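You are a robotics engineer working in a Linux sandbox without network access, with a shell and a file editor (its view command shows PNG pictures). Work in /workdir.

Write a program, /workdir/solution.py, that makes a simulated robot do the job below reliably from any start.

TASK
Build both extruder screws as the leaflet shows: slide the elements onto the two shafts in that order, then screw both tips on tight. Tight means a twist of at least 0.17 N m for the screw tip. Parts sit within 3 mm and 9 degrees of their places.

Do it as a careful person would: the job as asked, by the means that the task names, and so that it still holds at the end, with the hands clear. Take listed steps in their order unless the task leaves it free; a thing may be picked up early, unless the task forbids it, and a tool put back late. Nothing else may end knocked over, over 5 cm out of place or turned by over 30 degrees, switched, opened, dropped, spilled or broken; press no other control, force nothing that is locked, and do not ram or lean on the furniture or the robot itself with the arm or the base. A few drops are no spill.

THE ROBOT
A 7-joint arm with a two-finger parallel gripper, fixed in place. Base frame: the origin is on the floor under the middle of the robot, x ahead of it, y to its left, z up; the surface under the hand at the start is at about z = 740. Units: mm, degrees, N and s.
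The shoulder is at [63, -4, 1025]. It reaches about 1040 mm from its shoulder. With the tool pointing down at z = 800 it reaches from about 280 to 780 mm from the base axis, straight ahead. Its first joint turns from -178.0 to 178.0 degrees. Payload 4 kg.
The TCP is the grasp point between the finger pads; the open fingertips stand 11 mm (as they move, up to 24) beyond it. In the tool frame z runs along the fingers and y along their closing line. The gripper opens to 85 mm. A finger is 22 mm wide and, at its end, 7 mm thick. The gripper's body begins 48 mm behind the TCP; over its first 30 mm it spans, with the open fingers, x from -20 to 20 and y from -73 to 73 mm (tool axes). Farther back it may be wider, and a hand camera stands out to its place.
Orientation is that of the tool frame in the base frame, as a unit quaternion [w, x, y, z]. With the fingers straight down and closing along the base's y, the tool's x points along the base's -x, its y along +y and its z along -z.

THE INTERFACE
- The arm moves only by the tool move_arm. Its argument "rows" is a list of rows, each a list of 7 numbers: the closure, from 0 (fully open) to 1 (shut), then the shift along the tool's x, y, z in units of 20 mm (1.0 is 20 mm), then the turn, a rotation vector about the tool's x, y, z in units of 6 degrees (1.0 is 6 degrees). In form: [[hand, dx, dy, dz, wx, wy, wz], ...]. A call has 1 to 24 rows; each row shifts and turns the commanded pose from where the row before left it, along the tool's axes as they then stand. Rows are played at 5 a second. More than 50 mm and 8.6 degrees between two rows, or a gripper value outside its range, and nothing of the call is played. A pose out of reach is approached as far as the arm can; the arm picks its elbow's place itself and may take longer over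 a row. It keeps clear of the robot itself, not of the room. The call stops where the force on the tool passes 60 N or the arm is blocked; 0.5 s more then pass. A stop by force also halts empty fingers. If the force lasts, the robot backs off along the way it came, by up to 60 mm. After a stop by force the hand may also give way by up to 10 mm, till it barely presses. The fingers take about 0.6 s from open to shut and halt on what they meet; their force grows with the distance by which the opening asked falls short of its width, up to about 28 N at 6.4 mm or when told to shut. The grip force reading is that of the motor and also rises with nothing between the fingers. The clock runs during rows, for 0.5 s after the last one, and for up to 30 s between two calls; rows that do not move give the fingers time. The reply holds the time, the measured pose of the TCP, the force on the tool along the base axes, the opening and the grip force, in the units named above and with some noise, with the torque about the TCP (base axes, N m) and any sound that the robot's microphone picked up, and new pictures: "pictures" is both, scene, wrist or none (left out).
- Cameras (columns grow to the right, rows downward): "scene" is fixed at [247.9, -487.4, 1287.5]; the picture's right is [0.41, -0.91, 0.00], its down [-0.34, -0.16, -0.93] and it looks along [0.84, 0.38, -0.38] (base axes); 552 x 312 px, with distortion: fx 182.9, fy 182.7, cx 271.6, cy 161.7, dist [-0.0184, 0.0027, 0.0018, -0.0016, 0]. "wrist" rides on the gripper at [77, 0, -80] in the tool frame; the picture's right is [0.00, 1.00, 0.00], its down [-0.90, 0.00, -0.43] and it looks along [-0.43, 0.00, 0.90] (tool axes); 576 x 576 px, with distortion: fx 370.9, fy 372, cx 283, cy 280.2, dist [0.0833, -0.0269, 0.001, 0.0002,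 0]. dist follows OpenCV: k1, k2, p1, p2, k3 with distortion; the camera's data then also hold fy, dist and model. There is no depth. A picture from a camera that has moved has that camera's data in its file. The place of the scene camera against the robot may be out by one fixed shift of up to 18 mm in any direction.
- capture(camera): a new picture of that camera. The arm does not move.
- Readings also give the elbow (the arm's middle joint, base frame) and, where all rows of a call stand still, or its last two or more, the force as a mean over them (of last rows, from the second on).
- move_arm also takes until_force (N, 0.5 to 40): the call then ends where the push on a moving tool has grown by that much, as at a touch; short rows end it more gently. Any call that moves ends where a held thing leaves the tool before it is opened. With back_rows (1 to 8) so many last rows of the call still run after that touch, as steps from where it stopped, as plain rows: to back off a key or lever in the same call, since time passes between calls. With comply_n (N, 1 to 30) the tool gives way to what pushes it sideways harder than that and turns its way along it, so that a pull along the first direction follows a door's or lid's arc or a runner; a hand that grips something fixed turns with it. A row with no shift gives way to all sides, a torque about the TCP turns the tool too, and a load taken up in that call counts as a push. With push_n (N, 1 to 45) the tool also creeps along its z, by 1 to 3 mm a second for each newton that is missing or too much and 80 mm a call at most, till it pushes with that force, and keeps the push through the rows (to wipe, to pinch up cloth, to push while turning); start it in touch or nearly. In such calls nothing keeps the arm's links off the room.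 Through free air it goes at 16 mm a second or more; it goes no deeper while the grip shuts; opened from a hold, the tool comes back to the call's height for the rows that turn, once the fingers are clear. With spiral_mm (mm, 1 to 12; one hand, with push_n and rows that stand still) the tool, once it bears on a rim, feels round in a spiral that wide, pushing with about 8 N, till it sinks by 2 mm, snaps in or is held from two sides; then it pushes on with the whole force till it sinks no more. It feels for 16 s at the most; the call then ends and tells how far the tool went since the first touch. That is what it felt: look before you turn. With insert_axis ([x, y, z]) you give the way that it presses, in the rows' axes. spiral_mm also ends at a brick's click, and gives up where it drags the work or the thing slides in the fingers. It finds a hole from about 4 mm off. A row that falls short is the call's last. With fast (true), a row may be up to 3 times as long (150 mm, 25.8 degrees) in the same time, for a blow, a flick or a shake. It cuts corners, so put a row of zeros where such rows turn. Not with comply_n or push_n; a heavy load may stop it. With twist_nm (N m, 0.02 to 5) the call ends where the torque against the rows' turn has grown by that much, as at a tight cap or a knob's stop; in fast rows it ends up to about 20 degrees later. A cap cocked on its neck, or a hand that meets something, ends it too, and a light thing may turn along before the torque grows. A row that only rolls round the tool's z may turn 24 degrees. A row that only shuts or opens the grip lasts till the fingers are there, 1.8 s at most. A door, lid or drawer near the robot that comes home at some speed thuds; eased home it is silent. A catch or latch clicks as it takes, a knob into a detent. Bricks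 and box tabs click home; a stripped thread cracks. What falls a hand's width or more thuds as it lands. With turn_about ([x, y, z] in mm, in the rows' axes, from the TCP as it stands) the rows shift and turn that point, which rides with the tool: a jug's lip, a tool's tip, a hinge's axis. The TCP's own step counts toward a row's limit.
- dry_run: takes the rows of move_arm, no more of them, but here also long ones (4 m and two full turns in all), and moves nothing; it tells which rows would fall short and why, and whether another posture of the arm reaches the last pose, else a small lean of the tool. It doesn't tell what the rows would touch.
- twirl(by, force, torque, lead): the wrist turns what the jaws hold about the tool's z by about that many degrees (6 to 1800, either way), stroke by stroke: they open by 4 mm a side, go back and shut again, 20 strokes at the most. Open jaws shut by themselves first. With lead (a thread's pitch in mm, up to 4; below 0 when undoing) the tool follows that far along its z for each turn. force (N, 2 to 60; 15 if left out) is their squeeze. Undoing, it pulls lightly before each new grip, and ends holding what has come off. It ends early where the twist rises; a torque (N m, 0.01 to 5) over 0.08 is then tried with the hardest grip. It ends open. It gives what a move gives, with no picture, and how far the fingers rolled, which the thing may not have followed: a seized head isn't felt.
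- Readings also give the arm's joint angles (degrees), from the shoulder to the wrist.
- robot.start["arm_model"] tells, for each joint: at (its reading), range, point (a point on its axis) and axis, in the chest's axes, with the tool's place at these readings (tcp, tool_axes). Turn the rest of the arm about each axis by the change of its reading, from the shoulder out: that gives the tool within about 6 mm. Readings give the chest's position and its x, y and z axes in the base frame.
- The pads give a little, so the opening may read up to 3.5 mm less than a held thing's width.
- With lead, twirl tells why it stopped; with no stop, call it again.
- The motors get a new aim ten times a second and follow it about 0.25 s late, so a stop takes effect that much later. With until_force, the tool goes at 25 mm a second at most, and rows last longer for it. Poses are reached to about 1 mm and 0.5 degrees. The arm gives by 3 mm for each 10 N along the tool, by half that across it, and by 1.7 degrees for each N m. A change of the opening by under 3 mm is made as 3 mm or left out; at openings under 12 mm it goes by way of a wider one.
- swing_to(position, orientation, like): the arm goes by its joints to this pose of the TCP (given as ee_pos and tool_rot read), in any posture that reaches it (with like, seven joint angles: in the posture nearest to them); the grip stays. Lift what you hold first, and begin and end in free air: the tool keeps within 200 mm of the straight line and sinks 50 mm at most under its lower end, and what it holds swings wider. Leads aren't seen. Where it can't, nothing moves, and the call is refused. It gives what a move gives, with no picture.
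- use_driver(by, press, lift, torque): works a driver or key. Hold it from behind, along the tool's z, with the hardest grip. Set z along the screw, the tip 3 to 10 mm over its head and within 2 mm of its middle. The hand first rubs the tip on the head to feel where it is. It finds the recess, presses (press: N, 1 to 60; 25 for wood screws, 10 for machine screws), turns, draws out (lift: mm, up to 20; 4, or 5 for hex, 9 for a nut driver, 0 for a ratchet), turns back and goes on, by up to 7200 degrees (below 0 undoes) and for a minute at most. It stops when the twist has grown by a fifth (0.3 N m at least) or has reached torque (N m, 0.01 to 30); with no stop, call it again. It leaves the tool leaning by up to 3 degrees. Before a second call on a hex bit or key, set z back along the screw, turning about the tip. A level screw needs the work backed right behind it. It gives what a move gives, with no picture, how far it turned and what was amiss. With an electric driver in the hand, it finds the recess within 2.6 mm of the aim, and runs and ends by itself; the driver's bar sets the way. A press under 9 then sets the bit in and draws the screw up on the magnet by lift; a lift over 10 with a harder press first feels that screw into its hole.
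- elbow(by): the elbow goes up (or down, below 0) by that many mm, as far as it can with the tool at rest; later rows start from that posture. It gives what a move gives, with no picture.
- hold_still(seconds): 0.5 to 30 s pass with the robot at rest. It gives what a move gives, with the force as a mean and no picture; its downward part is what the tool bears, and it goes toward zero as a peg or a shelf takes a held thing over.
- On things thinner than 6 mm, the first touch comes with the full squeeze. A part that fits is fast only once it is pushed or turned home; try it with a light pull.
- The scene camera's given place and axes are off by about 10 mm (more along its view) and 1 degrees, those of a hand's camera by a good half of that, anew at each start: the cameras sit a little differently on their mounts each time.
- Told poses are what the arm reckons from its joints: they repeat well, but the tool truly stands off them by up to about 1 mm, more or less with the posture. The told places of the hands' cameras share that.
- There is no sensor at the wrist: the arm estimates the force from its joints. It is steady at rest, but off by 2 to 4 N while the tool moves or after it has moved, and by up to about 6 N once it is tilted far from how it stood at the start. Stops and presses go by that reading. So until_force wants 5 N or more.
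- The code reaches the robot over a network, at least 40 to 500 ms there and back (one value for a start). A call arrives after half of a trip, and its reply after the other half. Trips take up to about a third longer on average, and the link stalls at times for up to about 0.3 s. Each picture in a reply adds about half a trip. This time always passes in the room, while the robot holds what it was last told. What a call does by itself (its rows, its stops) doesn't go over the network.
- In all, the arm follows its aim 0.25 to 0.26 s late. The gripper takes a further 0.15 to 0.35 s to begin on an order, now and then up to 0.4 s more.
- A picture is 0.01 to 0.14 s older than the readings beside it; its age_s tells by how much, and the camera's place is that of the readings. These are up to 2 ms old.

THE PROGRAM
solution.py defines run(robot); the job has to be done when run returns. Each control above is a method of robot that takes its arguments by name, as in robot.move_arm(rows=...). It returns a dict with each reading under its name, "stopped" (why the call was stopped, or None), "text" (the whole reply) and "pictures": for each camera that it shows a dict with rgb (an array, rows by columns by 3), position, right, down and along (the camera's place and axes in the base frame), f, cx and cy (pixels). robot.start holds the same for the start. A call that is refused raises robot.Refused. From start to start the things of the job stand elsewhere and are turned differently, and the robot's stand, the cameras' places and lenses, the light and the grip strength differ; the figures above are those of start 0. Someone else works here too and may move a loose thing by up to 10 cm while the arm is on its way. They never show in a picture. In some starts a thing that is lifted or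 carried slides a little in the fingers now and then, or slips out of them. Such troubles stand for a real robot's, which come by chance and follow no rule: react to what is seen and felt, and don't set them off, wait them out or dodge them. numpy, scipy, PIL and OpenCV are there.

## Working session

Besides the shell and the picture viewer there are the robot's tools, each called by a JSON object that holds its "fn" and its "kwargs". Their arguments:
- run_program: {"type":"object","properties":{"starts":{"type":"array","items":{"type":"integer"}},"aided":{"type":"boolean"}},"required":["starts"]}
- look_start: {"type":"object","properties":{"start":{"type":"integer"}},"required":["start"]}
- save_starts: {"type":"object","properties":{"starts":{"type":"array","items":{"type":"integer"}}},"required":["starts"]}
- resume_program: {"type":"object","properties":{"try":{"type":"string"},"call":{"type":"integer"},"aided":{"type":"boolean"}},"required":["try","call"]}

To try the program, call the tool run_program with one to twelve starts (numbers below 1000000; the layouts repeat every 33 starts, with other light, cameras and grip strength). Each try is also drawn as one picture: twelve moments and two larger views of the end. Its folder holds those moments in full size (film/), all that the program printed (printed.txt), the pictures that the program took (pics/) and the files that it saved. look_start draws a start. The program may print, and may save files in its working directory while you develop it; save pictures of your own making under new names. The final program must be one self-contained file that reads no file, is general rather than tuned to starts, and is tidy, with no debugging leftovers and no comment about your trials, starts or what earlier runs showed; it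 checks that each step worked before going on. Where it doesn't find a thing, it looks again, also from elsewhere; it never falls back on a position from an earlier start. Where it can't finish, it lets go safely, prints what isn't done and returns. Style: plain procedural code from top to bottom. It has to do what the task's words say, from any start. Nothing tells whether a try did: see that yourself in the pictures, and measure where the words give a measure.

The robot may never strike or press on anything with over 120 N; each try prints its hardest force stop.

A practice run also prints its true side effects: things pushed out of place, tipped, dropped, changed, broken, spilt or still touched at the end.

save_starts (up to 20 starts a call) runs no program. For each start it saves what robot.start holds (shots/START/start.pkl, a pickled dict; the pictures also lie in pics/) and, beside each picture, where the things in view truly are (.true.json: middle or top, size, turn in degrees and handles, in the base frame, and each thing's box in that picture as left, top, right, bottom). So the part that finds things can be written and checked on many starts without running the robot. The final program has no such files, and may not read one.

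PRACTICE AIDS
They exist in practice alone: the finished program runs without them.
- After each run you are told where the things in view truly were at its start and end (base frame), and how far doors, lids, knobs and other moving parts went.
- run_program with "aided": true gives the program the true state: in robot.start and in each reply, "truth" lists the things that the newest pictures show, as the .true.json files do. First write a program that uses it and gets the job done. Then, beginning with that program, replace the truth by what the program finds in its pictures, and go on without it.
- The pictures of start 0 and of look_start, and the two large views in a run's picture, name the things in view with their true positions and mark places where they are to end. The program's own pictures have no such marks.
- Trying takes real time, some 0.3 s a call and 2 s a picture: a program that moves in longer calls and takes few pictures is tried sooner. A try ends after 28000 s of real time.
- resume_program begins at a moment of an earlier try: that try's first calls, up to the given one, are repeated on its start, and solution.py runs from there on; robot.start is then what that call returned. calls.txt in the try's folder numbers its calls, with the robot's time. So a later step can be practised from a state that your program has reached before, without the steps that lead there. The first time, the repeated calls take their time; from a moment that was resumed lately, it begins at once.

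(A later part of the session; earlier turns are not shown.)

```bash
cd /workdir && cat src/d_*.py src/e_*.py src/f_*.py
```

```text
# ---------------------------------------------------------------- moving

def adopt_measured_pose(w):
    """Takes the measured pose as the commanded one, as the robot does after a stop."""
    w.place, w.axes = np.array(w.reading["ee_pos"], float), measured_axes(w.reading)
    heading = np.degrees(np.arctan2(w.axes[0, 1], -w.axes[1, 1]))
    rough = w.reading["joint angles"][6] + azimuth(w.place)
    w.heading = rough + wrap(heading - rough)
    w.tilt = np.degrees(np.arctan2(w.axes[2, 0], -w.axes[2, 2]))


def follow(w, poses, step, settle, **options):
    """Leads the tool along close-set poses (x, y, z, heading, tilt). Tells whether it got through without a stop.

    A free move that ends with rows at rest leaves the measured pose as the start of the next one.
    """
    change = np.diff(poses, axis=0)
    effort = np.maximum(np.linalg.norm(change[:, :3], axis=1) / step, np.linalg.norm(change[:, 3:], axis=1) / 7.5)
    effort = np.r_[0, np.cumsum(effort + 1e-9)]
    rows, place, axes = [], w.place, w.axes
    for mark in np.linspace(0, effort[-1], int(np.ceil(effort[-1])) + 1)[1:]:
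        pose = np.array([np.interp(mark, effort, column) for column in poses.T])
        spin = Rotation.from_matrix(axes.T @ tool_axes(*pose[3:])).as_rotvec(degrees=True)
        rows.append([w.closure, *(axes.T @ (pose[:3] - place) / 20).tolist(), *(spin / 6).tolist()])
        place, axes = pose[:3], tool_axes(*pose[3:])
    rows += [[w.closure, 0, 0, 0, 0, 0, 0]] * settle
    for first in range(0, len(rows), 24):
        w.reading = w.robot.move_arm(rows=rows[first:first + 24], **options)
        if w.reading["stopped"] or "out of reach" in w.reading["text"]:
            adopt_measured_pose(w)
            return False
    w.place, w.axes, (w.heading, w.tilt) = place, axes, poses[-1, 3:]
    if settle and not options:
        w.place, w.axes = np.array(w.reading["ee_pos"], float), measured_axes(w.reading)
    return True


def move(w, place, heading=None, tilt=None, step=45.0, settle=0, **options):
    """Moves the tool in a straight line."""
    goal = [*place, w.heading if heading is None else heading, w.tilt if tilt is None else tilt]
    return follow(w, np.array([[*w.place, w.heading, w.tilt], goal]), step, settle, **options)


def travel_tilt(tilt):
    return float(np.clip(tilt, 0, 35))


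def rise(w):
    """Goes straight up to the travelling height, easing a steep tilt of the hand once it is above the shafts."""
    if w.place[2] < TRAVEL_Z - 3:
        stages = [(w.place[2], w.tilt), (max(w.place[2], LEAN_Z), w.tilt), (TRAVEL_Z, travel_tilt(w.tilt))]
        follow(w, np.array([[*w.place[:2], z, w.heading, tilt] for z, tilt in stages]), 45.0, 0)


def descend(w, place, tilt):
    """Comes down from the travelling height to a place in free air."""
    stages = [[*w.place, w.heading, w.tilt], [*place[:2], LEAN_Z, w.heading, tilt], [*place, w.heading, tilt]]
    return follow(w, np.array(stages), 45.0, 2)


def travel(w, place, heading, tilt):
    """Goes round the robot, above everything on the bench, with the wrist neither too near nor too far."""
    rise(w)
    if abs(w.reading["joint angles"][4]) > 110:
        move(w, at_height(w.place, TRAVEL_Z + 80))
        swing(w, at_height(SHOULDER[:2] + 480 * direction(azimuth(w.place)), TRAVEL_Z + 80), azimuth(w.place), 0.0)
    if abs(w.reading["joint angles"][2]) > 55:
        w.reading = w.robot.elbow(by=300)
    ends = [[np.linalg.norm(p[:2] - SHOULDER[:2]), azimuth(p), p[2], h, t]
            for p, h, t in ((w.place, w.heading, w.tilt), (place, heading, tilt))]
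    out, around, z, headings, tilts = np.linspace(*ends, 60).T
    along, aside = WRIST_TO_TCP * np.sin(np.radians(tilts)) * direction(headings - around).T
    wrist = np.hypot(out - along, aside)
    wrist = np.clip(wrist, min(330, wrist[0], wrist[-1]), max(650, wrist[0], wrist[-1]))
    xy = SHOULDER[:2] + direction(around) * (along + np.sqrt(np.maximum(wrist ** 2 - aside ** 2, 0)))[:, None]
    return follow(w, np.column_stack([xy, z, headings, tilts]), 45.0, 1)


def set_opening(w, opening):
    closure = float(1 - opening / FULL_OPENING)
    if closure != w.closure:
        w.closure = closure
        w.reading = w.robot.move_arm(rows=[[closure, 0, 0, 0, 0, 0, 0]] * 2)


def roll(w, opening, heading):
    """Sets the opening, then turns the upright hand briskly about its own axis."""
    w.closure = float(1 - opening / FULL_OPENING)
    count = int(np.ceil(abs(heading - w.heading) / 22))
    rows = [[w.closure, 0, 0, 0, 0, 0, float(w.heading - heading) / count / 6]] * count
    w.reading = w.robot.move_arm(rows=[[w.closure, 0, 0, 0, 0, 0, 0]] * 2 + rows)
    w.heading, w.axes = heading, tool_axes(heading, 0.0)
    if w.reading["stopped"]:
        adopt_measured_pose(w)


def swing(w, place, heading, tilt):
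    """Goes by the joints to a pose in free air, ending with the elbow up."""
    q = Rotation.from_matrix(tool_axes(heading, tilt)).as_quat()
    toward = azimuth(place - WRIST_TO_TCP * tool_axes(heading, tilt)[:, 2])
    try:
        w.reading = w.robot.swing_to(position=place.tolist(), orientation=np.roll(q, 1).tolist(),
                                     like=[float(toward), 15, 0, 80, 0, 85 - float(tilt), float(heading - toward)])
    except w.robot.Refused:
        return
    adopt_measured_pose(w)


def tcp_for_camera(w, camera_place, heading, tilt):
    return camera_place - tool_axes(heading, tilt) @ w.camera_in_tool


def look_from_above(w, target, heading=None, height=420.0, by_joints=False):
    """A view with a point of the bench in the middle of the part that the fingers leave free."""
    out = np.linalg.norm(target[:2] - SHOULDER[:2])
    camera = SHOULDER[:2] + direction(azimuth(target)) * np.clip(out, 470, 620)
    heading = azimuth(target) if heading is None else heading
    tilt = 9.5 + np.degrees(np.arctan2((target[:2] - camera) @ direction(heading), height))
    place = tcp_for_camera(w, at_height(camera, TABLE_Z + height), heading, tilt)
    if by_joints:
        swing(w, place, heading, tilt)
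    travel(w, place, heading, tilt)
    return take_view(w)


def look_along(w, target, heading, tilt, above_axis):
    """A view with the target that many degrees above the camera's axis."""
    slant = np.radians(tilt - 25.5 + above_axis)
    place = tcp_for_camera(w, target, heading, tilt)
    place += np.r_[-np.tan(slant) * direction(heading), 1.0] * (TRAVEL_Z - place[2])
    travel(w, place, heading, tilt)
    return take_view(w)


# ---------------------------------------------------------------- the stand

def teal_mask(rgb, white):
    r, g, b = np.moveaxis(cv2.GaussianBlur(rgb, (0, 0), 1.0) / white + 0.02, -1, 0)
    return ((r < 0.92 * g) & (b > 0.85 * g) & (b < 1.25 * g) & (g > 0.12)).astype(np.uint8)


def spot_plate(w, view):
    """The level frame of the largest teal patch that could be the plate, and whether it is all in view."""
    place, axes = camera_pose(view, w.mount)
    grid = level_grid(place + axes[:, 2] * (PLATE_Z - place[2]) / axes[2, 2], PLATE_Z, 600, 2.0)
    teal = teal_mask(sample(view.rgb, project(view, w.mount, grid)), table_colour(view))
    teal = cv2.morphologyEx(teal, cv2.MORPH_OPEN, np.ones((3, 3), np.uint8))
    teal = cv2.morphologyEx(teal, cv2.MORPH_CLOSE, np.ones((15, 15), np.uint8))
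    count, labels = cv2.connectedComponents(teal)
    patches = [grid[labels == i][:, :2] for i in range(1, count)]
    patches = [p for p in patches if 500 < len(p) < 7000]
    if not patches:
        return None, False
    nearest = min(patches, key=lambda p: np.linalg.norm(p.mean(0) - SHOULDER[:2]))
    middle, size, angle = cv2.minAreaRect(nearest.astype(np.float32))
    heading = angle if size[0] < size[1] else angle + 90
    heading = azimuth(middle) + wrap(heading - azimuth(middle), 180)
    whole = np.all(np.abs(np.sort(size) - 2 * PLATE_HALF - 6) < 20)
    return np.array([*middle, heading]), whole


def peak(scores):
    """Row, column (to a fraction of a cell) and value of the highest score; None if it lies on the border."""
    i, j = np.unravel_index(np.argmax(scores), scores.shape)
    if not (0 < i < scores.shape[0] - 1 and 0 < j < scores.shape[1] - 1):
        return None
    fraction = [(a - c) / (2 * (a + c - 2 * b) - 1e-9) for a, b, c in (scores[i - 1:i + 2, j], scores[i, j - 1:j + 2])]
    return np.array([i, j]) + fraction, scores[i, j]


def find_plate_screws(w, view, reach):
    """Pixels of the plate's corner screws that show within reach (mm) of where they are expected."""
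    step, found = 0.4, {}
    rim = np.linalg.norm(level_grid((0, 0), 0, 6.0, step), axis=-1)
    template = np.clip(4.5 - rim, 0, 1).astype(np.float32)
    sight = open_sight(view, w.mount)
    for index, screw in enumerate(from_frame(w.stand, PLATE_SCREWS)):
        grid = level_grid(screw, PLATE_Z + 1, 6.0 + reach, step)
        pixels = project(view, w.mount, grid)
        patch = sample(view.rgb, pixels)
        redness = (patch[..., 0] - patch[..., 1]) / (patch.sum(-1) + 10)
        best = peak(cv2.matchTemplate(redness, template, cv2.TM_CCOEFF_NORMED))
        if best is not None and best[1] > 0.75 and sample(sight, pixels).min() > 0.5:
            found[index] = project(view, w.mount, at_height(screw + best[0] * step - reach, PLATE_Z + 1))
    return found


def fit_stand(w, views, reach):
    """Fits the stand's place and the camera's seat on its mount to the plate's screws in all views."""
    sightings = [(view, find_plate_screws(w, view, reach)) for view in views]
    sightings = [(view, list(found), np.array(list(found.values()))) for view, found in sightings if len(found) > 1]
    if not sightings:
        return 0

    def misfit(x):
        screws = at_height(from_frame(x[6:9], PLATE_SCREWS), PLATE_Z + 1 + x[9])
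        errors = [(project(view, x[:6], screws[which]) - pixels).ravel() for view, which, pixels in sightings]
        return np.concatenate(errors + [x[:3] / 12, x[3:6] / 1.5, x[9:] / 2])

    fit = least_squares(misfit, np.r_[w.mount, w.stand, 0.0], loss="soft_l1", f_scale=0.7)
    w.mount, w.stand = fit.x[:6], fit.x[6:9]
    return int(np.sum(np.abs(fit.fun[:-7]).reshape(-1, 2).max(1) < 2))


# ---------------------------------------------------------------- the leaflet and the loose parts

def find_leaflet(w, views):
    """The level frame at the middle of the leaflet's foot, behind the stand; None if none shows."""
    us, vs = np.arange(100.0, 400.0), np.arange(-380.0, 381.0, 4.0)
    best = (0.0, None)
    shades = [np.log(v.rgb.sum(-1) + 10) for v in views]
    sights = [bench_sight(w, v) for v in views]
    for turn in np.arange(-12.0, 12.1, 1.0):
        frame = w.stand + [0, 0, turn]
        points = at_height(from_frame(frame, np.stack(np.meshgrid(us, vs, indexing="ij"), -1)), TABLE_Z)
        total, weight = 0.0, 0.01
        for view, shade, sight in zip(views, shades, sights):
            pixels = project(view, w.mount, points)
            seen = cv2.erode(sample(sight, pixels), np.ones((9, 1), np.uint8))
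            total = total + seen * np.gradient(cv2.GaussianBlur(sample(shade, pixels), (3, 5), 1.0), axis=0)
            weight = weight + seen
        edge = np.clip(np.abs(total / weight) / 0.02, 0, 1)
        line = cv2.blur(edge, (int(2 * LEAFLET_HALF / 4), 1), borderType=cv2.BORDER_CONSTANT)
        rows = np.flatnonzero(line.max(1) > 0.7)
        if len(rows):
            row = rows[0] + np.argmax(line[rows[0]:rows[0] + 4].max(1))
            foot = np.array([*from_frame(frame, [us[row], vs[np.argmax(line[row])]]), frame[2]])
            score = line[row].max() + (us[-1] - into_frame(w.stand, foot)[0]) / 100
            best = max(best, (score, foot), key=lambda pair: pair[0])
    return best[1]


def column_outline(middle, radius, low, high):
    ring = middle + radius * direction(np.arange(0, 360, 30))
    return np.vstack([at_height(ring, low), at_height(ring, high)])


def plate_sight(w, view):
    """Mask of the pixels that neither the hand nor the shafts fill."""
    mask = open_sight(view, w.mount)
    for shaft, top in zip(from_frame(w.stand, SHAFTS), w.stack_top):
        for column in (column_outline(shaft, 19, PLATE_Z, top), column_outline(shaft, 10, top, SHAFT_TOP_Z + 2)):
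            blot(mask, outline_in_view(view, w.mount, column))
    return mask


def bench_sight(w, view):
    """Mask of the pixels that neither the hand, the stand nor the leaflet fills."""
    mask = plate_sight(w, view)
    solids = [(w.stand, box_corners(*[(-half - 1, half + 1) for half in PLATE_HALF], (TABLE_Z, PLATE_Z)))]
    if w.leaflet is not None:
        sheet = [[u, side * (LEAFLET_HALF + 6), z] for u, z in ((-4, TABLE_Z), (185, 1006)) for side in (-1, 1)]
        solids.append((w.leaflet, np.array(sheet)))
    for frame, corners in solids:
        blot(mask, outline_in_view(view, w.mount, at_height(from_frame(frame, corners), corners[:, 2])))
    return mask


def outline_in_view(view, mount, corners):
    """Pixels whose hull covers the part of a convex solid that lies in the camera's field."""
    share = np.linspace(0, 1, 25)[:, None, None, None]
    points = (corners[:, None] * share + corners[None] * (1 - share)).reshape(-1, 3)
    place, axes = camera_pose(view, mount)
    q = (points - place) @ axes
    inside = np.abs(q[:, :2]).max(1) < 1.3 * q[:, 2]
    return project(view, mount, points[inside]) if inside.any() else np.full((1, 2), -9.0)


def disc(inner, outer, step):
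    rim = np.linalg.norm(level_grid((0, 0), 0, outer, step), axis=-1)
    kernel = ((rim >= inner) & (rim <= outer)).astype(np.float32)
    return kernel / kernel.sum()


def round_brush(radius):
    return (disc(0, radius, 1.0) > 0).astype(np.uint8)


def colour_masks(relative):
    """Which pixels have each kind's colour; relative holds colours as multiples of the bench's."""
    r, g, b = np.moveaxis(relative, -1, 0)
    warm = r > 1.3 * b
    return {"reverse": b > 1.5 * r, "mixing": warm & (g > 0.67 * r), "tip": (r > 1.6 * b) & (g <= 0.67 * r),
            "kneading": ~warm & (b < 1.5 * r) & (r > 0.8 * g) & (g < 0.5)}


def find_bore(w, view, xy):
    """The middle of the dark hole in the top face of a conveying element near xy, or None if none shows."""
    step = 0.75
    grid = level_grid(xy, TABLE_Z + HEIGHT["conveying"], 24, step)
    shade = np.log(sample(view.rgb, project(view, w.mount, grid)).sum(-1) + 20)
    quarters = np.array_split(direction(np.arange(0, 360, 15)), 4)
    rims = [np.mean([window(shade, 9 * d / step, 33) for d in quarter], axis=0) for quarter in quarters]
    hole = window(cv2.filter2D(shade, -1, disc(0, 6, step)), np.zeros(2), 33)
    best = peak(np.min(rims, axis=0) + np.mean(rims, axis=0) - 2 * hole)
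    return xy + (best[0] - 16) * step if best and best[1] > 1.0 else None


def identify(w, view, sight, xy, ground):
    """Kind and middle of the part near xy; ground is the bench's colour there.

    The middle is None where the look is not clear: steel with no bore in view, or a patch too long for a part.
    """
    grid = level_grid(xy, TABLE_Z + 10, 60, 1.0)
    pixels, points = project(view, w.mount, grid), grid[..., :2]
    relative = cv2.GaussianBlur(sample(view.rgb, pixels), (0, 0), 0.75) / ground + 0.03
    seen, near = sample(sight, pixels) > 0.99, np.linalg.norm(points - xy, axis=-1) < 22
    masks = {kind: (mask & seen).astype(np.uint8) for kind, mask in colour_masks(relative).items()}
    kind = max(("reverse", "mixing", "tip"), key=lambda kind: masks[kind][near].sum())
    if masks[kind][near].sum() < 110:
        # Shaded steel is dark too, but over less of its area and not bluish like a kneading block.
        dark = relative[near & (cv2.morphologyEx(masks["kneading"], cv2.MORPH_OPEN, round_brush(5)) > 0)]
        bluish = dark[:, 2].sum() / dark[:, 0].sum() - 1 if len(dark) > 100 else 0.0
        kind = "kneading" if len(dark) + 4000 * bluish > 350 else "conveying"
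    if kind == "conveying":
        return kind, find_bore(w, view, xy)
    _, labels = cv2.connectedComponents(masks[kind])
    patch = labels == np.argmax(np.bincount(labels[near & (labels > 0)]))
    length = max(cv2.minAreaRect(points[patch].astype(np.float32))[1])
    if length > 100:
        return kind, None
    hull = cv2.moments(cv2.convexHull((points[patch & (near | (length < 44))] - xy).astype(np.float32)))
    middle = xy + np.array([hull["m10"], hull["m01"]]) / max(hull["m00"], 1)
    place, _ = camera_pose(view, w.mount)
    return kind, middle + (place[:2] - middle) * (min(HEIGHT[kind], 20) / 2 - 10) / (place[2] - TABLE_Z - 10)


def new_part(kind, xy, doubt=5.0, askew=False):
    """A loose part. Once inspected it stands (with a yaw), lies on its side (with its axis's heading) or is askew.

    top points from its foot to its top, where that is known; failed lists the grasps that did not get it.
    """
    return SimpleNamespace(kind=kind, xy=xy, doubt=doubt, yaw=None, certainty=0.0, axis=None, askew=askew,
                           top=np.zeros(3), failed=[])


def ground_z(w, xy):
    return PLATE_Z if np.all(np.abs(into_frame(w.stand, xy)) < PLATE_HALF) else TABLE_Z


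def in_work_area(w, points):
    u, v = np.moveaxis(into_frame(w.stand, points), -1, 0)
    return (np.abs(u) < 380) & (np.abs(v) < 560) & (np.linalg.norm(points[..., :2] - SHOULDER[:2], axis=-1) > 200)


def bench_map(w, view, sight, step):
    """A view as seen from straight above: its points, which are seen, which are busy and the ground's colour."""
    place, _ = camera_pose(view, w.mount)
    height, white = place[2] - PART_MIDDLE_Z, table_colour(view)
    grid = level_grid(place, PART_MIDDLE_Z, step * round(0.9 * height / step), step)
    pixels = project(view, w.mount, grid)
    seen = sample(sight, pixels) > 0.99
    rgb = sample(cv2.GaussianBlur(view.rgb, (0, 0), max(0.6, 220 / height)), pixels)
    filled = np.where(seen[..., None], rgb, white)[::2, ::2].astype(np.uint8)
    ground = cv2.resize(cv2.medianBlur(filled, 27), rgb.shape[1::-1]).astype(np.float32) + 1
    tint, relative = np.log(ground / white), np.log((rgb + 2) / ground)
    is_bench = (np.ptp(tint, axis=-1) < 0.15) & (tint.mean(-1) > -0.7)
    slope = np.hypot(*np.gradient(np.log(rgb.mean(-1) + 8))) / step
    busy = (slope > 0.035) | (np.abs(relative.mean(-1)) > 0.33) | (np.ptp(relative, axis=-1) > 0.25) | ~is_bench
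    busy = cv2.morphologyEx((busy & seen).astype(np.float32), cv2.MORPH_CLOSE, round_brush(3 / step))
    slant = np.linalg.norm(grid[..., :2] - place[:2], axis=-1) / height
    return SimpleNamespace(points=grid[..., :2], pixels=pixels, seen=seen, busy=busy * seen, ground=ground,
                           doubt=height / 400 + 2 * slant, usable=is_bench & (slant < 0.8) & in_work_area(w, grid))


def spot_strays(w, view, kind):
    """Places on the plate or at the leaflet's foot where a part of that kind seems to lie."""
    place, _ = camera_pose(view, w.mount)
    sight, white, found = plate_sight(w, view), table_colour(view), []
    zones = [(w.stand, PLATE_HALF - 2, PLATE_Z)]
    if w.leaflet is not None and kind != "conveying":
        zones.append((w.leaflet, (24, LEAFLET_HALF + 20), PART_MIDDLE_Z))
    for frame, halves, z in zones:
        points = from_frame(frame, np.stack(np.meshgrid(*[np.arange(-h, h + 1.0) for h in halves], indexing="ij"), -1))
        pixels = project(view, w.mount, at_height(points, z))
        rgb = sample(view.rgb, pixels)
        odd = (teal_mask(rgb, white) == 0) & colour_masks(rgb / white + 0.03).get(kind, True)
        odd = (odd & (sample(sight, pixels) > 0.99)).astype(np.uint8)
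        for operation, radius in ((cv2.MORPH_CLOSE, 2), (cv2.MORPH_OPEN, 7 if kind == "conveying" else 3)):
            odd = cv2.morphologyEx(odd, operation, round_brush(radius))
        count, labels = cv2.connectedComponents(odd)
        middles = [points[labels == i].mean(0) for i in range(1, count) if 250 < np.sum(labels == i) < 1600]
        found += [xy + (place[:2] - xy) * (ground_z(w, xy) + 13 - z) / (place[2] - z) for xy in middles]
    return found


def spot_parts(w, view, least_seen):
    """The parts of which a view shows at least that share, and a test for places where it shows bare bench."""
    step, sight = 1.5, bench_sight(w, view)
    bench = bench_map(w, view, sight, step)

    def shares(mask):
        rings = [disc(0, 10.5, step), disc(0, 18, step), disc(25.5, 33, step)]
        return np.array([cv2.filter2D(mask.astype(np.float32), -1, ring, borderType=cv2.BORDER_CONSTANT) for ring in rings])

    seen, parts = shares(bench.seen), []
    bare = (seen[0] > 0.8) & (shares(bench.busy)[0] < 0.3 * seen[0])
    # The second round finds parts that touch those of the first, and takes only those that show clearly.
    for first_round in (True, False):
        core, body, around = shares(bench.busy * sample(sight, bench.pixels)) / (seen + 1e-3)
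        score = core * seen[0] + body * seen[1] - around
        tops = (score == cv2.dilate(score, np.ones((21, 21), np.uint8))) & (core > 0.75) & (body > 0.42) & (around < 0.3)
        for i, j in zip(*np.nonzero(tops & bench.usable & (seen[1] > least_seen) & (seen[2] > 0.4))):
            kind, xy = identify(w, view, sight, bench.points[i, j], bench.ground[i, j])
            doubt = bench.doubt[i, j] + 25 * (1 - seen[1, i, j])
            if xy is None and kind == "conveying" and first_round:
                xy, doubt = bench.points[i, j], doubt + 2
            if xy is not None and all(np.linalg.norm(xy - part.xy) > SAME_PLACE for part in parts):
                parts.append(new_part(kind, xy, doubt))
                blot(sight, project(view, w.mount, column_outline(xy, 15, TABLE_Z, TABLE_Z + HEIGHT[kind])))

    def is_bare(xy):
        i, j = np.round((xy - bench.points[0, 0]) / step).astype(int)
        return 0 <= min(i, j) and max(i, j) < len(bare) and bare[i, j]

    return parts, is_bare
```

```bash
cd /workdir && cat src/g_*.py src/h_*.py
```

```text
# ---------------------------------------------------------------- measuring one part

def level_patch(w, view, xy, z, reach):
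    """The picture about a point as seen from straight above, as slopes of each colour's logarithm per mm."""
    place, _ = camera_pose(view, w.mount)
    pixel = np.linalg.norm(at_height(xy, z) - place) / view.focal[0]
    step = 0.25 if pixel < 0.6 else 0.4
    grid = level_grid(xy, z, step * round((reach + 24) / step), step)
    rgb = cv2.GaussianBlur(sample(view.rgb, project(view, w.mount, grid)), (0, 0), 0.6 * pixel / step)
    slopes = np.array(np.gradient(np.log(rgb + 15), axis=(0, 1)), np.float32) / step * max(1.0, pixel / 0.5)
    roughness = np.sqrt(np.mean(slopes ** 2, axis=-1).sum(0))
    noise = 0.03 + 1.5 * np.median(roughness)
    return SimpleNamespace(xy=xy, points=grid[..., :2], step=step, size=2 * int(reach / step) + 1, rgb=rgb, slopes=slopes,
                           roughness=roughness / (roughness + noise), noise=noise, camera=place - at_height(xy, z),
                           doubled=np.sum((slopes[0] + 1j * slopes[1]) ** 2, axis=-1))


def rim_scores(patch, angles, length, rims):
    """For each middle within reach, how clearly edges run along rims given as (radius, depth, weight)."""
    step, total = patch.step, 0.0
    offsets = level_grid((0, 0), 0, step * np.ceil(length / 2 / step + 1), step)[..., :2]
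    for angle in angles:
        normal = direction(angle)
        line = np.maximum(1 - np.abs(offsets @ normal) / step, 0) * (np.abs(offsets @ direction(angle + 90)) < length / 2)
        slope = (normal[0] * patch.slopes[0] + normal[1] * patch.slopes[1]).astype(np.float32)
        edge = np.sqrt(np.mean(cv2.filter2D(slope, -1, line / line.sum()) ** 2, axis=-1))
        edge = edge / (edge + patch.noise)
        for radius, depth, weight in rims:
            sunk = depth / (patch.camera[2] + depth)
            for side in (-1, 1):
                offset = side * radius * (1 - sunk) * normal + sunk * patch.camera[:2]
                total = total + weight * window(edge, offset / step, patch.size)
    return total / (2 * len(angles))


def best_middle(patch, scores):
    best = peak(scores)
    return (patch.xy, 0.0) if best is None else (patch.xy + (best[0] - patch.size // 2) * patch.step, best[1])


def body_points_of(kind, axis):
    """Points whose hull is a part on the bench, about its middle: upright, or lying with its top toward axis."""
    half, around = HEIGHT[kind] / 2, direction(np.arange(0, 360, 15))
    rings = [(12, -half), (12, half - 16), (3, half)] if kind == "tip" else [(13.5, -half), (13.5, half)]
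    points = np.vstack([at_height(radius * around, z) for radius, z in rings])
    return points if axis is None else points @ tool_axes(axis, 90).T


def outline_scores(patch, solid, points):
    """For each middle within reach, how well a map of what looks solid fills the outline of the given points."""
    size = len(solid) - patch.size + 1
    outside = np.ones((size, size), np.float32)
    corners = patch.camera[:2] + (points[:, :2] - patch.camera[:2]) * patch.camera[2] / (patch.camera[2] - points[:, 2:])
    blot(outside, corners[:, ::-1] / patch.step + size // 2)
    return cv2.matchTemplate(solid.astype(np.float32), 1 - outside, cv2.TM_CCOEFF_NORMED)


def solid_map(patch, kind):
    """How much each point of a patch looks like a part of that kind rather than like the bench."""
    relative = np.log(patch.rgb + 10) - np.log(np.median(patch.rgb[[0, -1]], axis=(0, 1)) + 10)
    shade = relative.mean(-1)
    if kind == "conveying":
        return np.minimum(np.abs(shade - cv2.GaussianBlur(shade, (0, 0), 1.0 / patch.step)), 0.03)
    if kind == "kneading":
        return np.clip(shade / np.percentile(shade, 5), 0.55, 0.8)
    return np.clip((relative[..., 2] - relative[..., 0]) * (1 if kind == "reverse" else -1), 0, 0.6)


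def measure_lying(w, view, kind, xy, reach):
    """Middle and axis of a part that lies on its side near xy, or None if none shows there."""
    patch = level_patch(w, view, xy, TABLE_Z + RADIUS[kind], reach)
    solid = solid_map(patch, kind)
    if kind == "conveying":
        flights = patch.doubled[np.linalg.norm(patch.points - xy, axis=-1) < 14]
        if np.abs(flights.sum()) < 0.3 * np.abs(flights).sum():
            return None
        axes, least = [np.degrees(np.angle(flights.sum())) / 2 - FLIGHT_ANGLE], 0.55
    else:
        standing = body_points_of(kind, None) + [0, 0, HEIGHT[kind] / 2 - RADIUS[kind]]
        axes = np.arange(0.0, 360.0 if kind == "tip" else 180.0, 4.0)
        least = max(0.7, outline_scores(patch, solid, standing).max() - 0.02)
    fits = [(*best_middle(patch, outline_scores(patch, solid, body_points_of(kind, axis))), axis) for axis in axes]
    middle, score, axis = max(fits, key=lambda fit: fit[1])
    return SimpleNamespace(xy=middle, axis=axis) if score > least else None


def bore_facing(patch, middle):
    """The direction of the bore's flats (modulo 60 degrees), from the edges round its middle."""
    strength = np.clip(9.5 - np.linalg.norm(patch.points - middle, axis=-1), 0, 1) * np.abs(patch.doubled) ** 0.5
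    return np.degrees(np.angle(np.sum(strength * np.exp(3j * np.angle(patch.doubled))))) / 6


def flank_strength(w, view, middle, z, lobes):
    """How clearly the two flanks of an oval top face show if its lobes point that way."""
    around = np.arange(-57.0, 58.0, 3.0)
    radius = 10.3 + 0.00094 * around ** 2
    outward = direction(lobes + np.array([[90.0], [270.0]]) + around)
    shade = np.log(cv2.GaussianBlur(view.rgb.mean(-1), (0, 0), 0.6) + 15)
    inside, outside = (sample(shade, project(view, w.mount, at_height(middle + (radius[:, None] + out) * outward, z)))
                       for out in (-0.45, 0.45))
    edge = np.abs(gaussian_filter1d(inside - outside, 2, mode="nearest"))
    return np.mean(edge / (edge + 0.05))


def measure_part(w, view, kind, xy, foot_z, reach):
    """Middle and turn of an upright part within reach (mm) of xy, or None if none shows there."""
    top_z = foot_z + HEIGHT[kind]
    patch = level_patch(w, view, xy, top_z, reach)
    if kind == "tip":
        outline = body_points_of(kind, None) - [0, 0, HEIGHT[kind] / 2]
        middle, score = best_middle(patch, outline_scores(patch, solid_map(patch, kind), outline))
        return SimpleNamespace(xy=middle, yaw=0.0, certainty=1.0, bore=0.0) if score > 0.75 else None
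    face = window(cv2.filter2D(patch.roughness, -1, disc(9, 10, patch.step)), np.zeros(2), patch.size)
    rims = [(BORE_MOUTH, 0, 0.5), (BORE, 1, 0.3), (BORE, HEIGHT[kind], 0.2)]
    facing = bore_facing(patch, xy)
    for _ in range(2):
        middle, score = best_middle(patch, rim_scores(patch, facing + np.array([0, 60, 120]), 6.5, rims) - face)
        facing = bore_facing(patch, middle)
    if score < 0.1:
        return None
    yaws = facing + np.array([0, 60, 120])
    strengths = np.array([flank_strength(w, view, middle, top_z, yaw + TOP_LOBES.get(kind, 0)) for yaw in yaws])
    certainty = np.ptp(np.sort(strengths)[1:])
    return SimpleNamespace(xy=middle, yaw=yaws[np.argmax(strengths)], certainty=certainty, bore=score)


def is_upside_down(w, view, kind, seen, top_z):
    """Whether the face that shows is an element's foot. Only two kinds have ends that differ."""
    if kind == "kneading":
        top, foot = (max(flank_strength(w, view, seen.xy, top_z, seen.yaw + lobes + turn) for turn in (0, 60, 120))
                     for lobes in (TOP_LOBES[kind], 0))
        return foot > top
    if kind == "mixing":
        around = np.arange(0.0, 360.0, 2.0)
        teeth = at_height(seen.xy + np.array([12.6, 13.2, 13.8])[:, None, None] * direction(seen.yaw + around), top_z)
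        colour = np.log(sample(view.rgb, project(view, w.mount, teeth)) + 10).mean(0)
        return (colour[:, 0] - colour[:, 2]) @ np.sin(np.radians(12 * around)) < 0
    return False


def note_sighting(part, seen):
    """Takes over a new measurement, but keeps the lobes of an earlier one that showed them more clearly."""
    same_flats = part.yaw is not None and abs(wrap(seen.yaw - part.yaw, 60)) < 12
    if same_flats and part.certainty > seen.certainty:
        part.xy, part.yaw = seen.xy, part.yaw + wrap(seen.yaw - part.yaw, 60)
    else:
        part.xy, part.yaw, part.certainty = seen.xy, seen.yaw, seen.certainty


def inspect_part(w, view, part):
    """Measures a loose part. Tells whether it stands or lies on the bench."""
    if ground_z(w, part.xy) > TABLE_Z:
        return False
    standing = measure_part(w, view, part.kind, part.xy, TABLE_Z, 8)
    lying = None if standing and standing.bore > 0.19 else measure_lying(w, view, part.kind, part.xy, 9)
    if lying:
        part.xy, part.axis, part.yaw = lying.xy, lying.axis, None
        if part.kind == "tip":
            part.top = at_height(direction(part.axis), 0)
    elif standing:
        part.axis = None
        note_sighting(part, standing)
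    return bool(lying or standing)


def stands(part):
    return part.axis is None and not part.askew


def new_foot_on_shaft(w, before, after, shaft):
    """The foot height of what has come onto a shaft between two views from one place; None if nothing has."""
    seat, xy = w.stack_top[shaft], w.shafts[shaft]
    zs = np.arange(seat, SHAFT_TOP_Z + 2)
    facing = np.degrees(np.arctan2(after.place[1] - xy[1], after.place[0] - xy[0]))
    ring = xy + 11 * direction(facing + np.arange(-70, 71, 5))
    points = at_height(np.broadcast_to(ring, (len(zs), *ring.shape)), zs[:, None])
    old, new = (sample(cv2.GaussianBlur(view.rgb, (0, 0), 1.5), project(view, w.mount, points)) / table_colour(view)
                for view in (before, after))
    change = np.percentile(np.abs(np.log((new + 0.08) / (old + 0.08))).max(-1), 70, axis=1)
    # Steel on the steel collar shows faintly, and mostly against the plate behind it.
    least, slack = (0.22, 85) if seat == SEAT_Z else (0.45, 3)
    changed = np.flatnonzero(np.convolve(change > least, np.ones(12), "valid") == 12)
    if not len(changed):
        return None
    return seat if changed[0] < slack else min(zs[changed[0]] + 8, HEX_TOP_Z)


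# ---------------------------------------------------------------- choosing how to hold the hand

def box_surface(box, spacing):
    ticks = [np.linspace(low, high, int(np.ceil((high - low) / spacing)) + 1) for low, high in box]
    points = np.stack(np.meshgrid(*ticks, indexing="ij"), -1).reshape(-1, 3)
    return points[np.any(np.isclose(points[:, :, None], np.array(box, float)), axis=(1, 2))]


def finger_points(opening):
    return np.vstack([box_surface(box, 4 if box[2][1] > 0 else 8) for box in finger_boxes(opening)])


def body_points():
    """The gripper's body, the camera and the wrist, in the tool frame."""
    boxes = [((-21, 21), (-40, 40), (-80, -48)), ((-55, -30), (-20, 20), (-127, -78)),
             ((30, 100), (-20, 20), (-122, -78)), ((30, 82), (-46, 46), (-168, -132))]
    ring = 39 * direction(np.arange(0, 360, 15))
    return np.vstack([box_surface(box, 9) for box in boxes] + [at_height(ring, z) for z in np.arange(-80, -330, -10.0)])


def gap(beside, above):
    """Distance to an upright solid, from the distances beside it and above it."""
    return np.where((beside > 0) & (above > 0), np.hypot(beside, above), np.maximum(beside, above))


def shaft_columns(w, which=(0, 1)):
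    shafts = from_frame(w.stand, SHAFTS)
    return [(shafts[i], radius, top) for i in which
            for radius, top in ((17.5, SEAT_Z), (14.5, w.stack_top[i]), (7.0, SHAFT_TOP_Z))]


def clearance(w, points, columns):
    """Least distance of each set of points from the columns, the plate, the leaflet and the back of the bench."""
    x, y, z = np.moveaxis(points.astype(np.float32), -1, 0)
    u, v = np.moveaxis(np.abs(into_frame(w.stand, points)) - PLATE_HALF, -1, 0)
    least = gap(gap(u, v), z - PLATE_Z)
    if w.leaflet is not None:
        u, v = np.moveaxis(into_frame(w.leaflet, points), -1, 0)
        least = np.minimum(least, gap(np.abs(v) - LEAFLET_HALF, 0.57 * (z - TABLE_Z) - 0.82 * u) - 3)
        least = np.minimum(least, np.minimum(gap(100 - u, z - 890), 180 - u))
    for xy, radius, top in columns:
        least = np.minimum(least, gap(np.hypot(x - xy[0], y - xy[1]) - radius, z - top))
    return least.min(-1)


def reach_cost(place, fingers, least_bend=-30):
    """0 where the arm takes that TCP place and finger direction with ease, inf where it cannot."""
    wrist = place - WRIST_TO_TCP * fingers - SHOULDER
    out, span = np.hypot(wrist[..., 0], wrist[..., 1]), np.linalg.norm(wrist, axis=-1)
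    rise = np.arctan2(wrist[..., 2], out)
    upper = rise + np.arccos(np.clip((UPPER_ARM ** 2 + span ** 2 - FOREARM ** 2) / (2 * UPPER_ARM * span), -1, 1))
    fore = rise - np.arccos(np.clip((FOREARM ** 2 + span ** 2 - UPPER_ARM ** 2) / (2 * FOREARM * span), -1, 1))
    along = np.sum(wrist[..., :2] * fingers[..., :2], -1) / out
    bend = np.degrees(np.arctan2(along * np.sin(fore) - fingers[..., 2] * np.cos(fore),
                                 along * np.cos(fore) + fingers[..., 2] * np.sin(fore)))
    cost = np.maximum(span - 690, 0) / 15 + np.maximum(15 - bend, 0) / 12 + np.maximum(np.degrees(upper) - 78, 0) / 6
    return np.where((span < 728) & (span > 275) & (bend > least_bend) & (bend < 112) & (upper < np.radians(87)), cost, np.inf)


def grasp_offset(heading, tilt, back=0.0):
    """From the foot of a part's axis to the TCP that grasps it, with the fingertips just off the bench."""
    cos, sin = direction(tilt)
    return at_height(-(12 * sin + back) * direction(heading), 2 + 24 * cos + 11 * abs(sin))


def pose_costs(xy, foot_z, headings, tilt, back):
    """TCP places, tool axes and reach costs for a part with its foot at one place, for many headings."""
    axes = np.array([tool_axes(h, tilt) for h in headings])
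    places = at_height(xy, foot_z) + grasp_offset(headings, tilt, back)
    high = np.array([tool_axes(h, travel_tilt(tilt))[:, 2] for h in headings])
    cost = reach_cost(places, axes[:, :, 2]) + np.maximum(reach_cost(at_height(places, LEAN_Z), axes[:, :, 2]),
                                                          reach_cost(at_height(places, TRAVEL_Z), high, 3))
    return places, axes, cost + ((headings - azimuth(xy)) / 75) ** 4 / 3


def tightness(room, ample):
    return np.where(room > 0.5, 12 * (np.maximum(ample - room, 0) / ample) ** 2, np.inf)


def clear_grasps(w, part, headings, tilt, back, width):
    """Those of the grasps at the given headings that are clear of everything and within reach, with their costs."""
    foot_z = ground_z(w, part.xy)
    places, axes, cost = pose_costs(part.xy, foot_z, headings, tilt, back)
    ok = np.isfinite(cost) & (np.abs(headings - azimuth(part.xy)) < 140)
    if not ok.any():
        return []
    columns = shaft_columns(w) + [(p.xy, RADIUS[p.kind] + (1 if stands(p) else 5), ground_z(w, p.xy) + 29)
                                  for p in w.parts if p is not part and np.linalg.norm(p.xy - part.xy) < 180]
    opening = width + (13 if stands(part) else 19)
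    fingers, body = (clearance(w, places[ok, None] + points @ axes[ok].transpose(0, 2, 1), columns)
                     for points in (finger_points(opening), body_points()))
    costs = cost[ok] + tightness(fingers, 9) + tightness(body - 2, 14) + TILTS.get(tilt, 0)
    for failed in part.failed:
        costs += np.maximum(6 - np.hypot(headings[ok] - failed.heading, tilt - failed.tilt) / 6, 0)
    return [SimpleNamespace(kind=part.kind, foot_z=foot_z, heading=heading, tilt=tilt, release_tilt=tilt, back=back,
                            width=width, opening=opening, cost=cost, direct=False)
            for heading, cost in zip(headings[ok], costs) if np.isfinite(cost)]


def all_round(xy):
    return azimuth(xy) + np.arange(-135.0, 136.0, 5.0)


def upright_grasps(w, part, tables):
    """Grasps for a standing part. One is direct if the part can go from it to the shaft without being set down."""
    options = [option for tilt in TILTS for back in {0.0, 4.0 * (tilt > 20) - 4.0 * (tilt < 0)}
               for option in clear_grasps(w, part, all_round(part.xy), tilt, back, 2 * RADIUS[part.kind])]
    for option in options:
        if part.kind == "tip":
            onward = IMPOSSIBLE if option.tilt else 0.0
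        elif option.tilt not in tables:
            onward = IMPOSSIBLE
        elif part.yaw is None:
            onward = tables[option.tilt].costs.min()
        else:
            onward = threading_plan(w, tables[option.tilt], part.kind, part.yaw - option.heading)[0]
        option.direct = onward < DETOUR
        option.cost += min(onward, DETOUR) + abs(option.back) / 4
    return options


def swinging_grasps(w, part, headings, way, back):
    """Grasps after which the fingers are swung by a quarter turn, or nearly so, before they open.

    way is 1 to raise the end toward the heading, -1 to raise the other and 0 where either will do.
    """
    options = []
    for tilt in TILTS:
        release_tilt = np.clip(tilt + 90 * (way or np.sign(11 - tilt)), -40, 62)
        if abs(release_tilt - tilt) > 60:
            for option in clear_grasps(w, part, headings, tilt, back, 2 * RADIUS[part.kind]):
                option.release_tilt = release_tilt
                option.cost += (90 - abs(release_tilt - tilt)) / 5
                options.append(option)
    return options


def righting_grasps(w, part):
    """Grasps that stand a lying part up."""
    options = []
    for end in (0, 180):
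        heading = azimuth(part.xy) + wrap(part.axis + end - azimuth(part.xy))
        way = np.round(direction(heading) @ part.top[:2])
        for option in swinging_grasps(w, part, heading + np.arange(-20, 21, 5), way, 6.0 * way * (part.kind == "tip")):
            option.cost += ((option.heading - heading) / 8) ** 2
            options.append(option)
    return options


def shifting_grasps(w, part):
    """Grasps that hold a part in whatever way, only to take it to a better place."""
    options = [option for tilt in TILTS for back in np.array([0.0, 4.0, 8.0, 11.0]) * (1 if tilt >= 0 else -1)
               for option in clear_grasps(w, part, all_round(part.xy), tilt, back, 2 * RADIUS[part.kind])]
    for option in options:
        skew = 0.0 if part.axis is None else wrap(option.heading - part.axis, 90)
        option.cost += DETOUR + (skew / 12) ** 2 + (option.back / 3) ** 2
    return options


def threading_table(w, shaft, tilt):
    """For each heading: the cost of lowering an element along a shaft, and how low its foot can be taken."""
    xy, seat = from_frame(w.stand, SHAFTS[shaft]), w.stack_top[shaft]
    headings = azimuth(xy) + np.arange(-120.0, 121.0, 5.0)
    columns = shaft_columns(w, [1 - shaft]) + shaft_columns(w, [shaft])[2:]
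    hand = np.vstack([finger_points(42.0)[::3], body_points()])
    depths, costs = np.unique(np.maximum(seat, [836.0, 850.0, 862.0, 878.0, 898.0])), []
    for depth in depths:
        places, axes, cost = pose_costs(xy, depth, headings, tilt, 2.0)
        room = clearance(w, places[:, None] + hand @ axes.transpose(0, 2, 1), columns)
        costs.append(maximum_filter1d(np.minimum(cost + tightness(room - 3, 8), IMPOSSIBLE), 3) + (depth - depths[0]) / 8)
    return SimpleNamespace(headings=headings, costs=np.min(costs, axis=0), depths=depths[np.argmin(costs, axis=0)])


def threading_plan(w, table, kind, turn):
    """Cost, heading and lowest foot height for an element whose lobes are turned that far from the hand's heading."""
    period = 60 if kind == "mixing" else 180
    headings = w.stand[2] + 90 - wrap(turn, period) + period * np.arange(-6, 7)
    costs = np.interp(headings, table.headings, table.costs, left=IMPOSSIBLE, right=IMPOSSIBLE)
    heading = headings[np.argmin(costs)]
    return costs.min(), heading, table.depths[np.argmin(np.abs(table.headings - heading))]


def choose_grasp(w, part, tables):
    if part.askew:
        options = shifting_grasps(w, part)
    elif part.axis is not None:
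        options = righting_grasps(w, part) + shifting_grasps(w, part)
    elif part.top[2] < -0.7:
        options = swinging_grasps(w, part, all_round(part.xy), 0, 0.0) + shifting_grasps(w, part)
    else:
        options = upright_grasps(w, part, tables) or shifting_grasps(w, part)
    return min(options, key=lambda option: option.cost, default=None)
```

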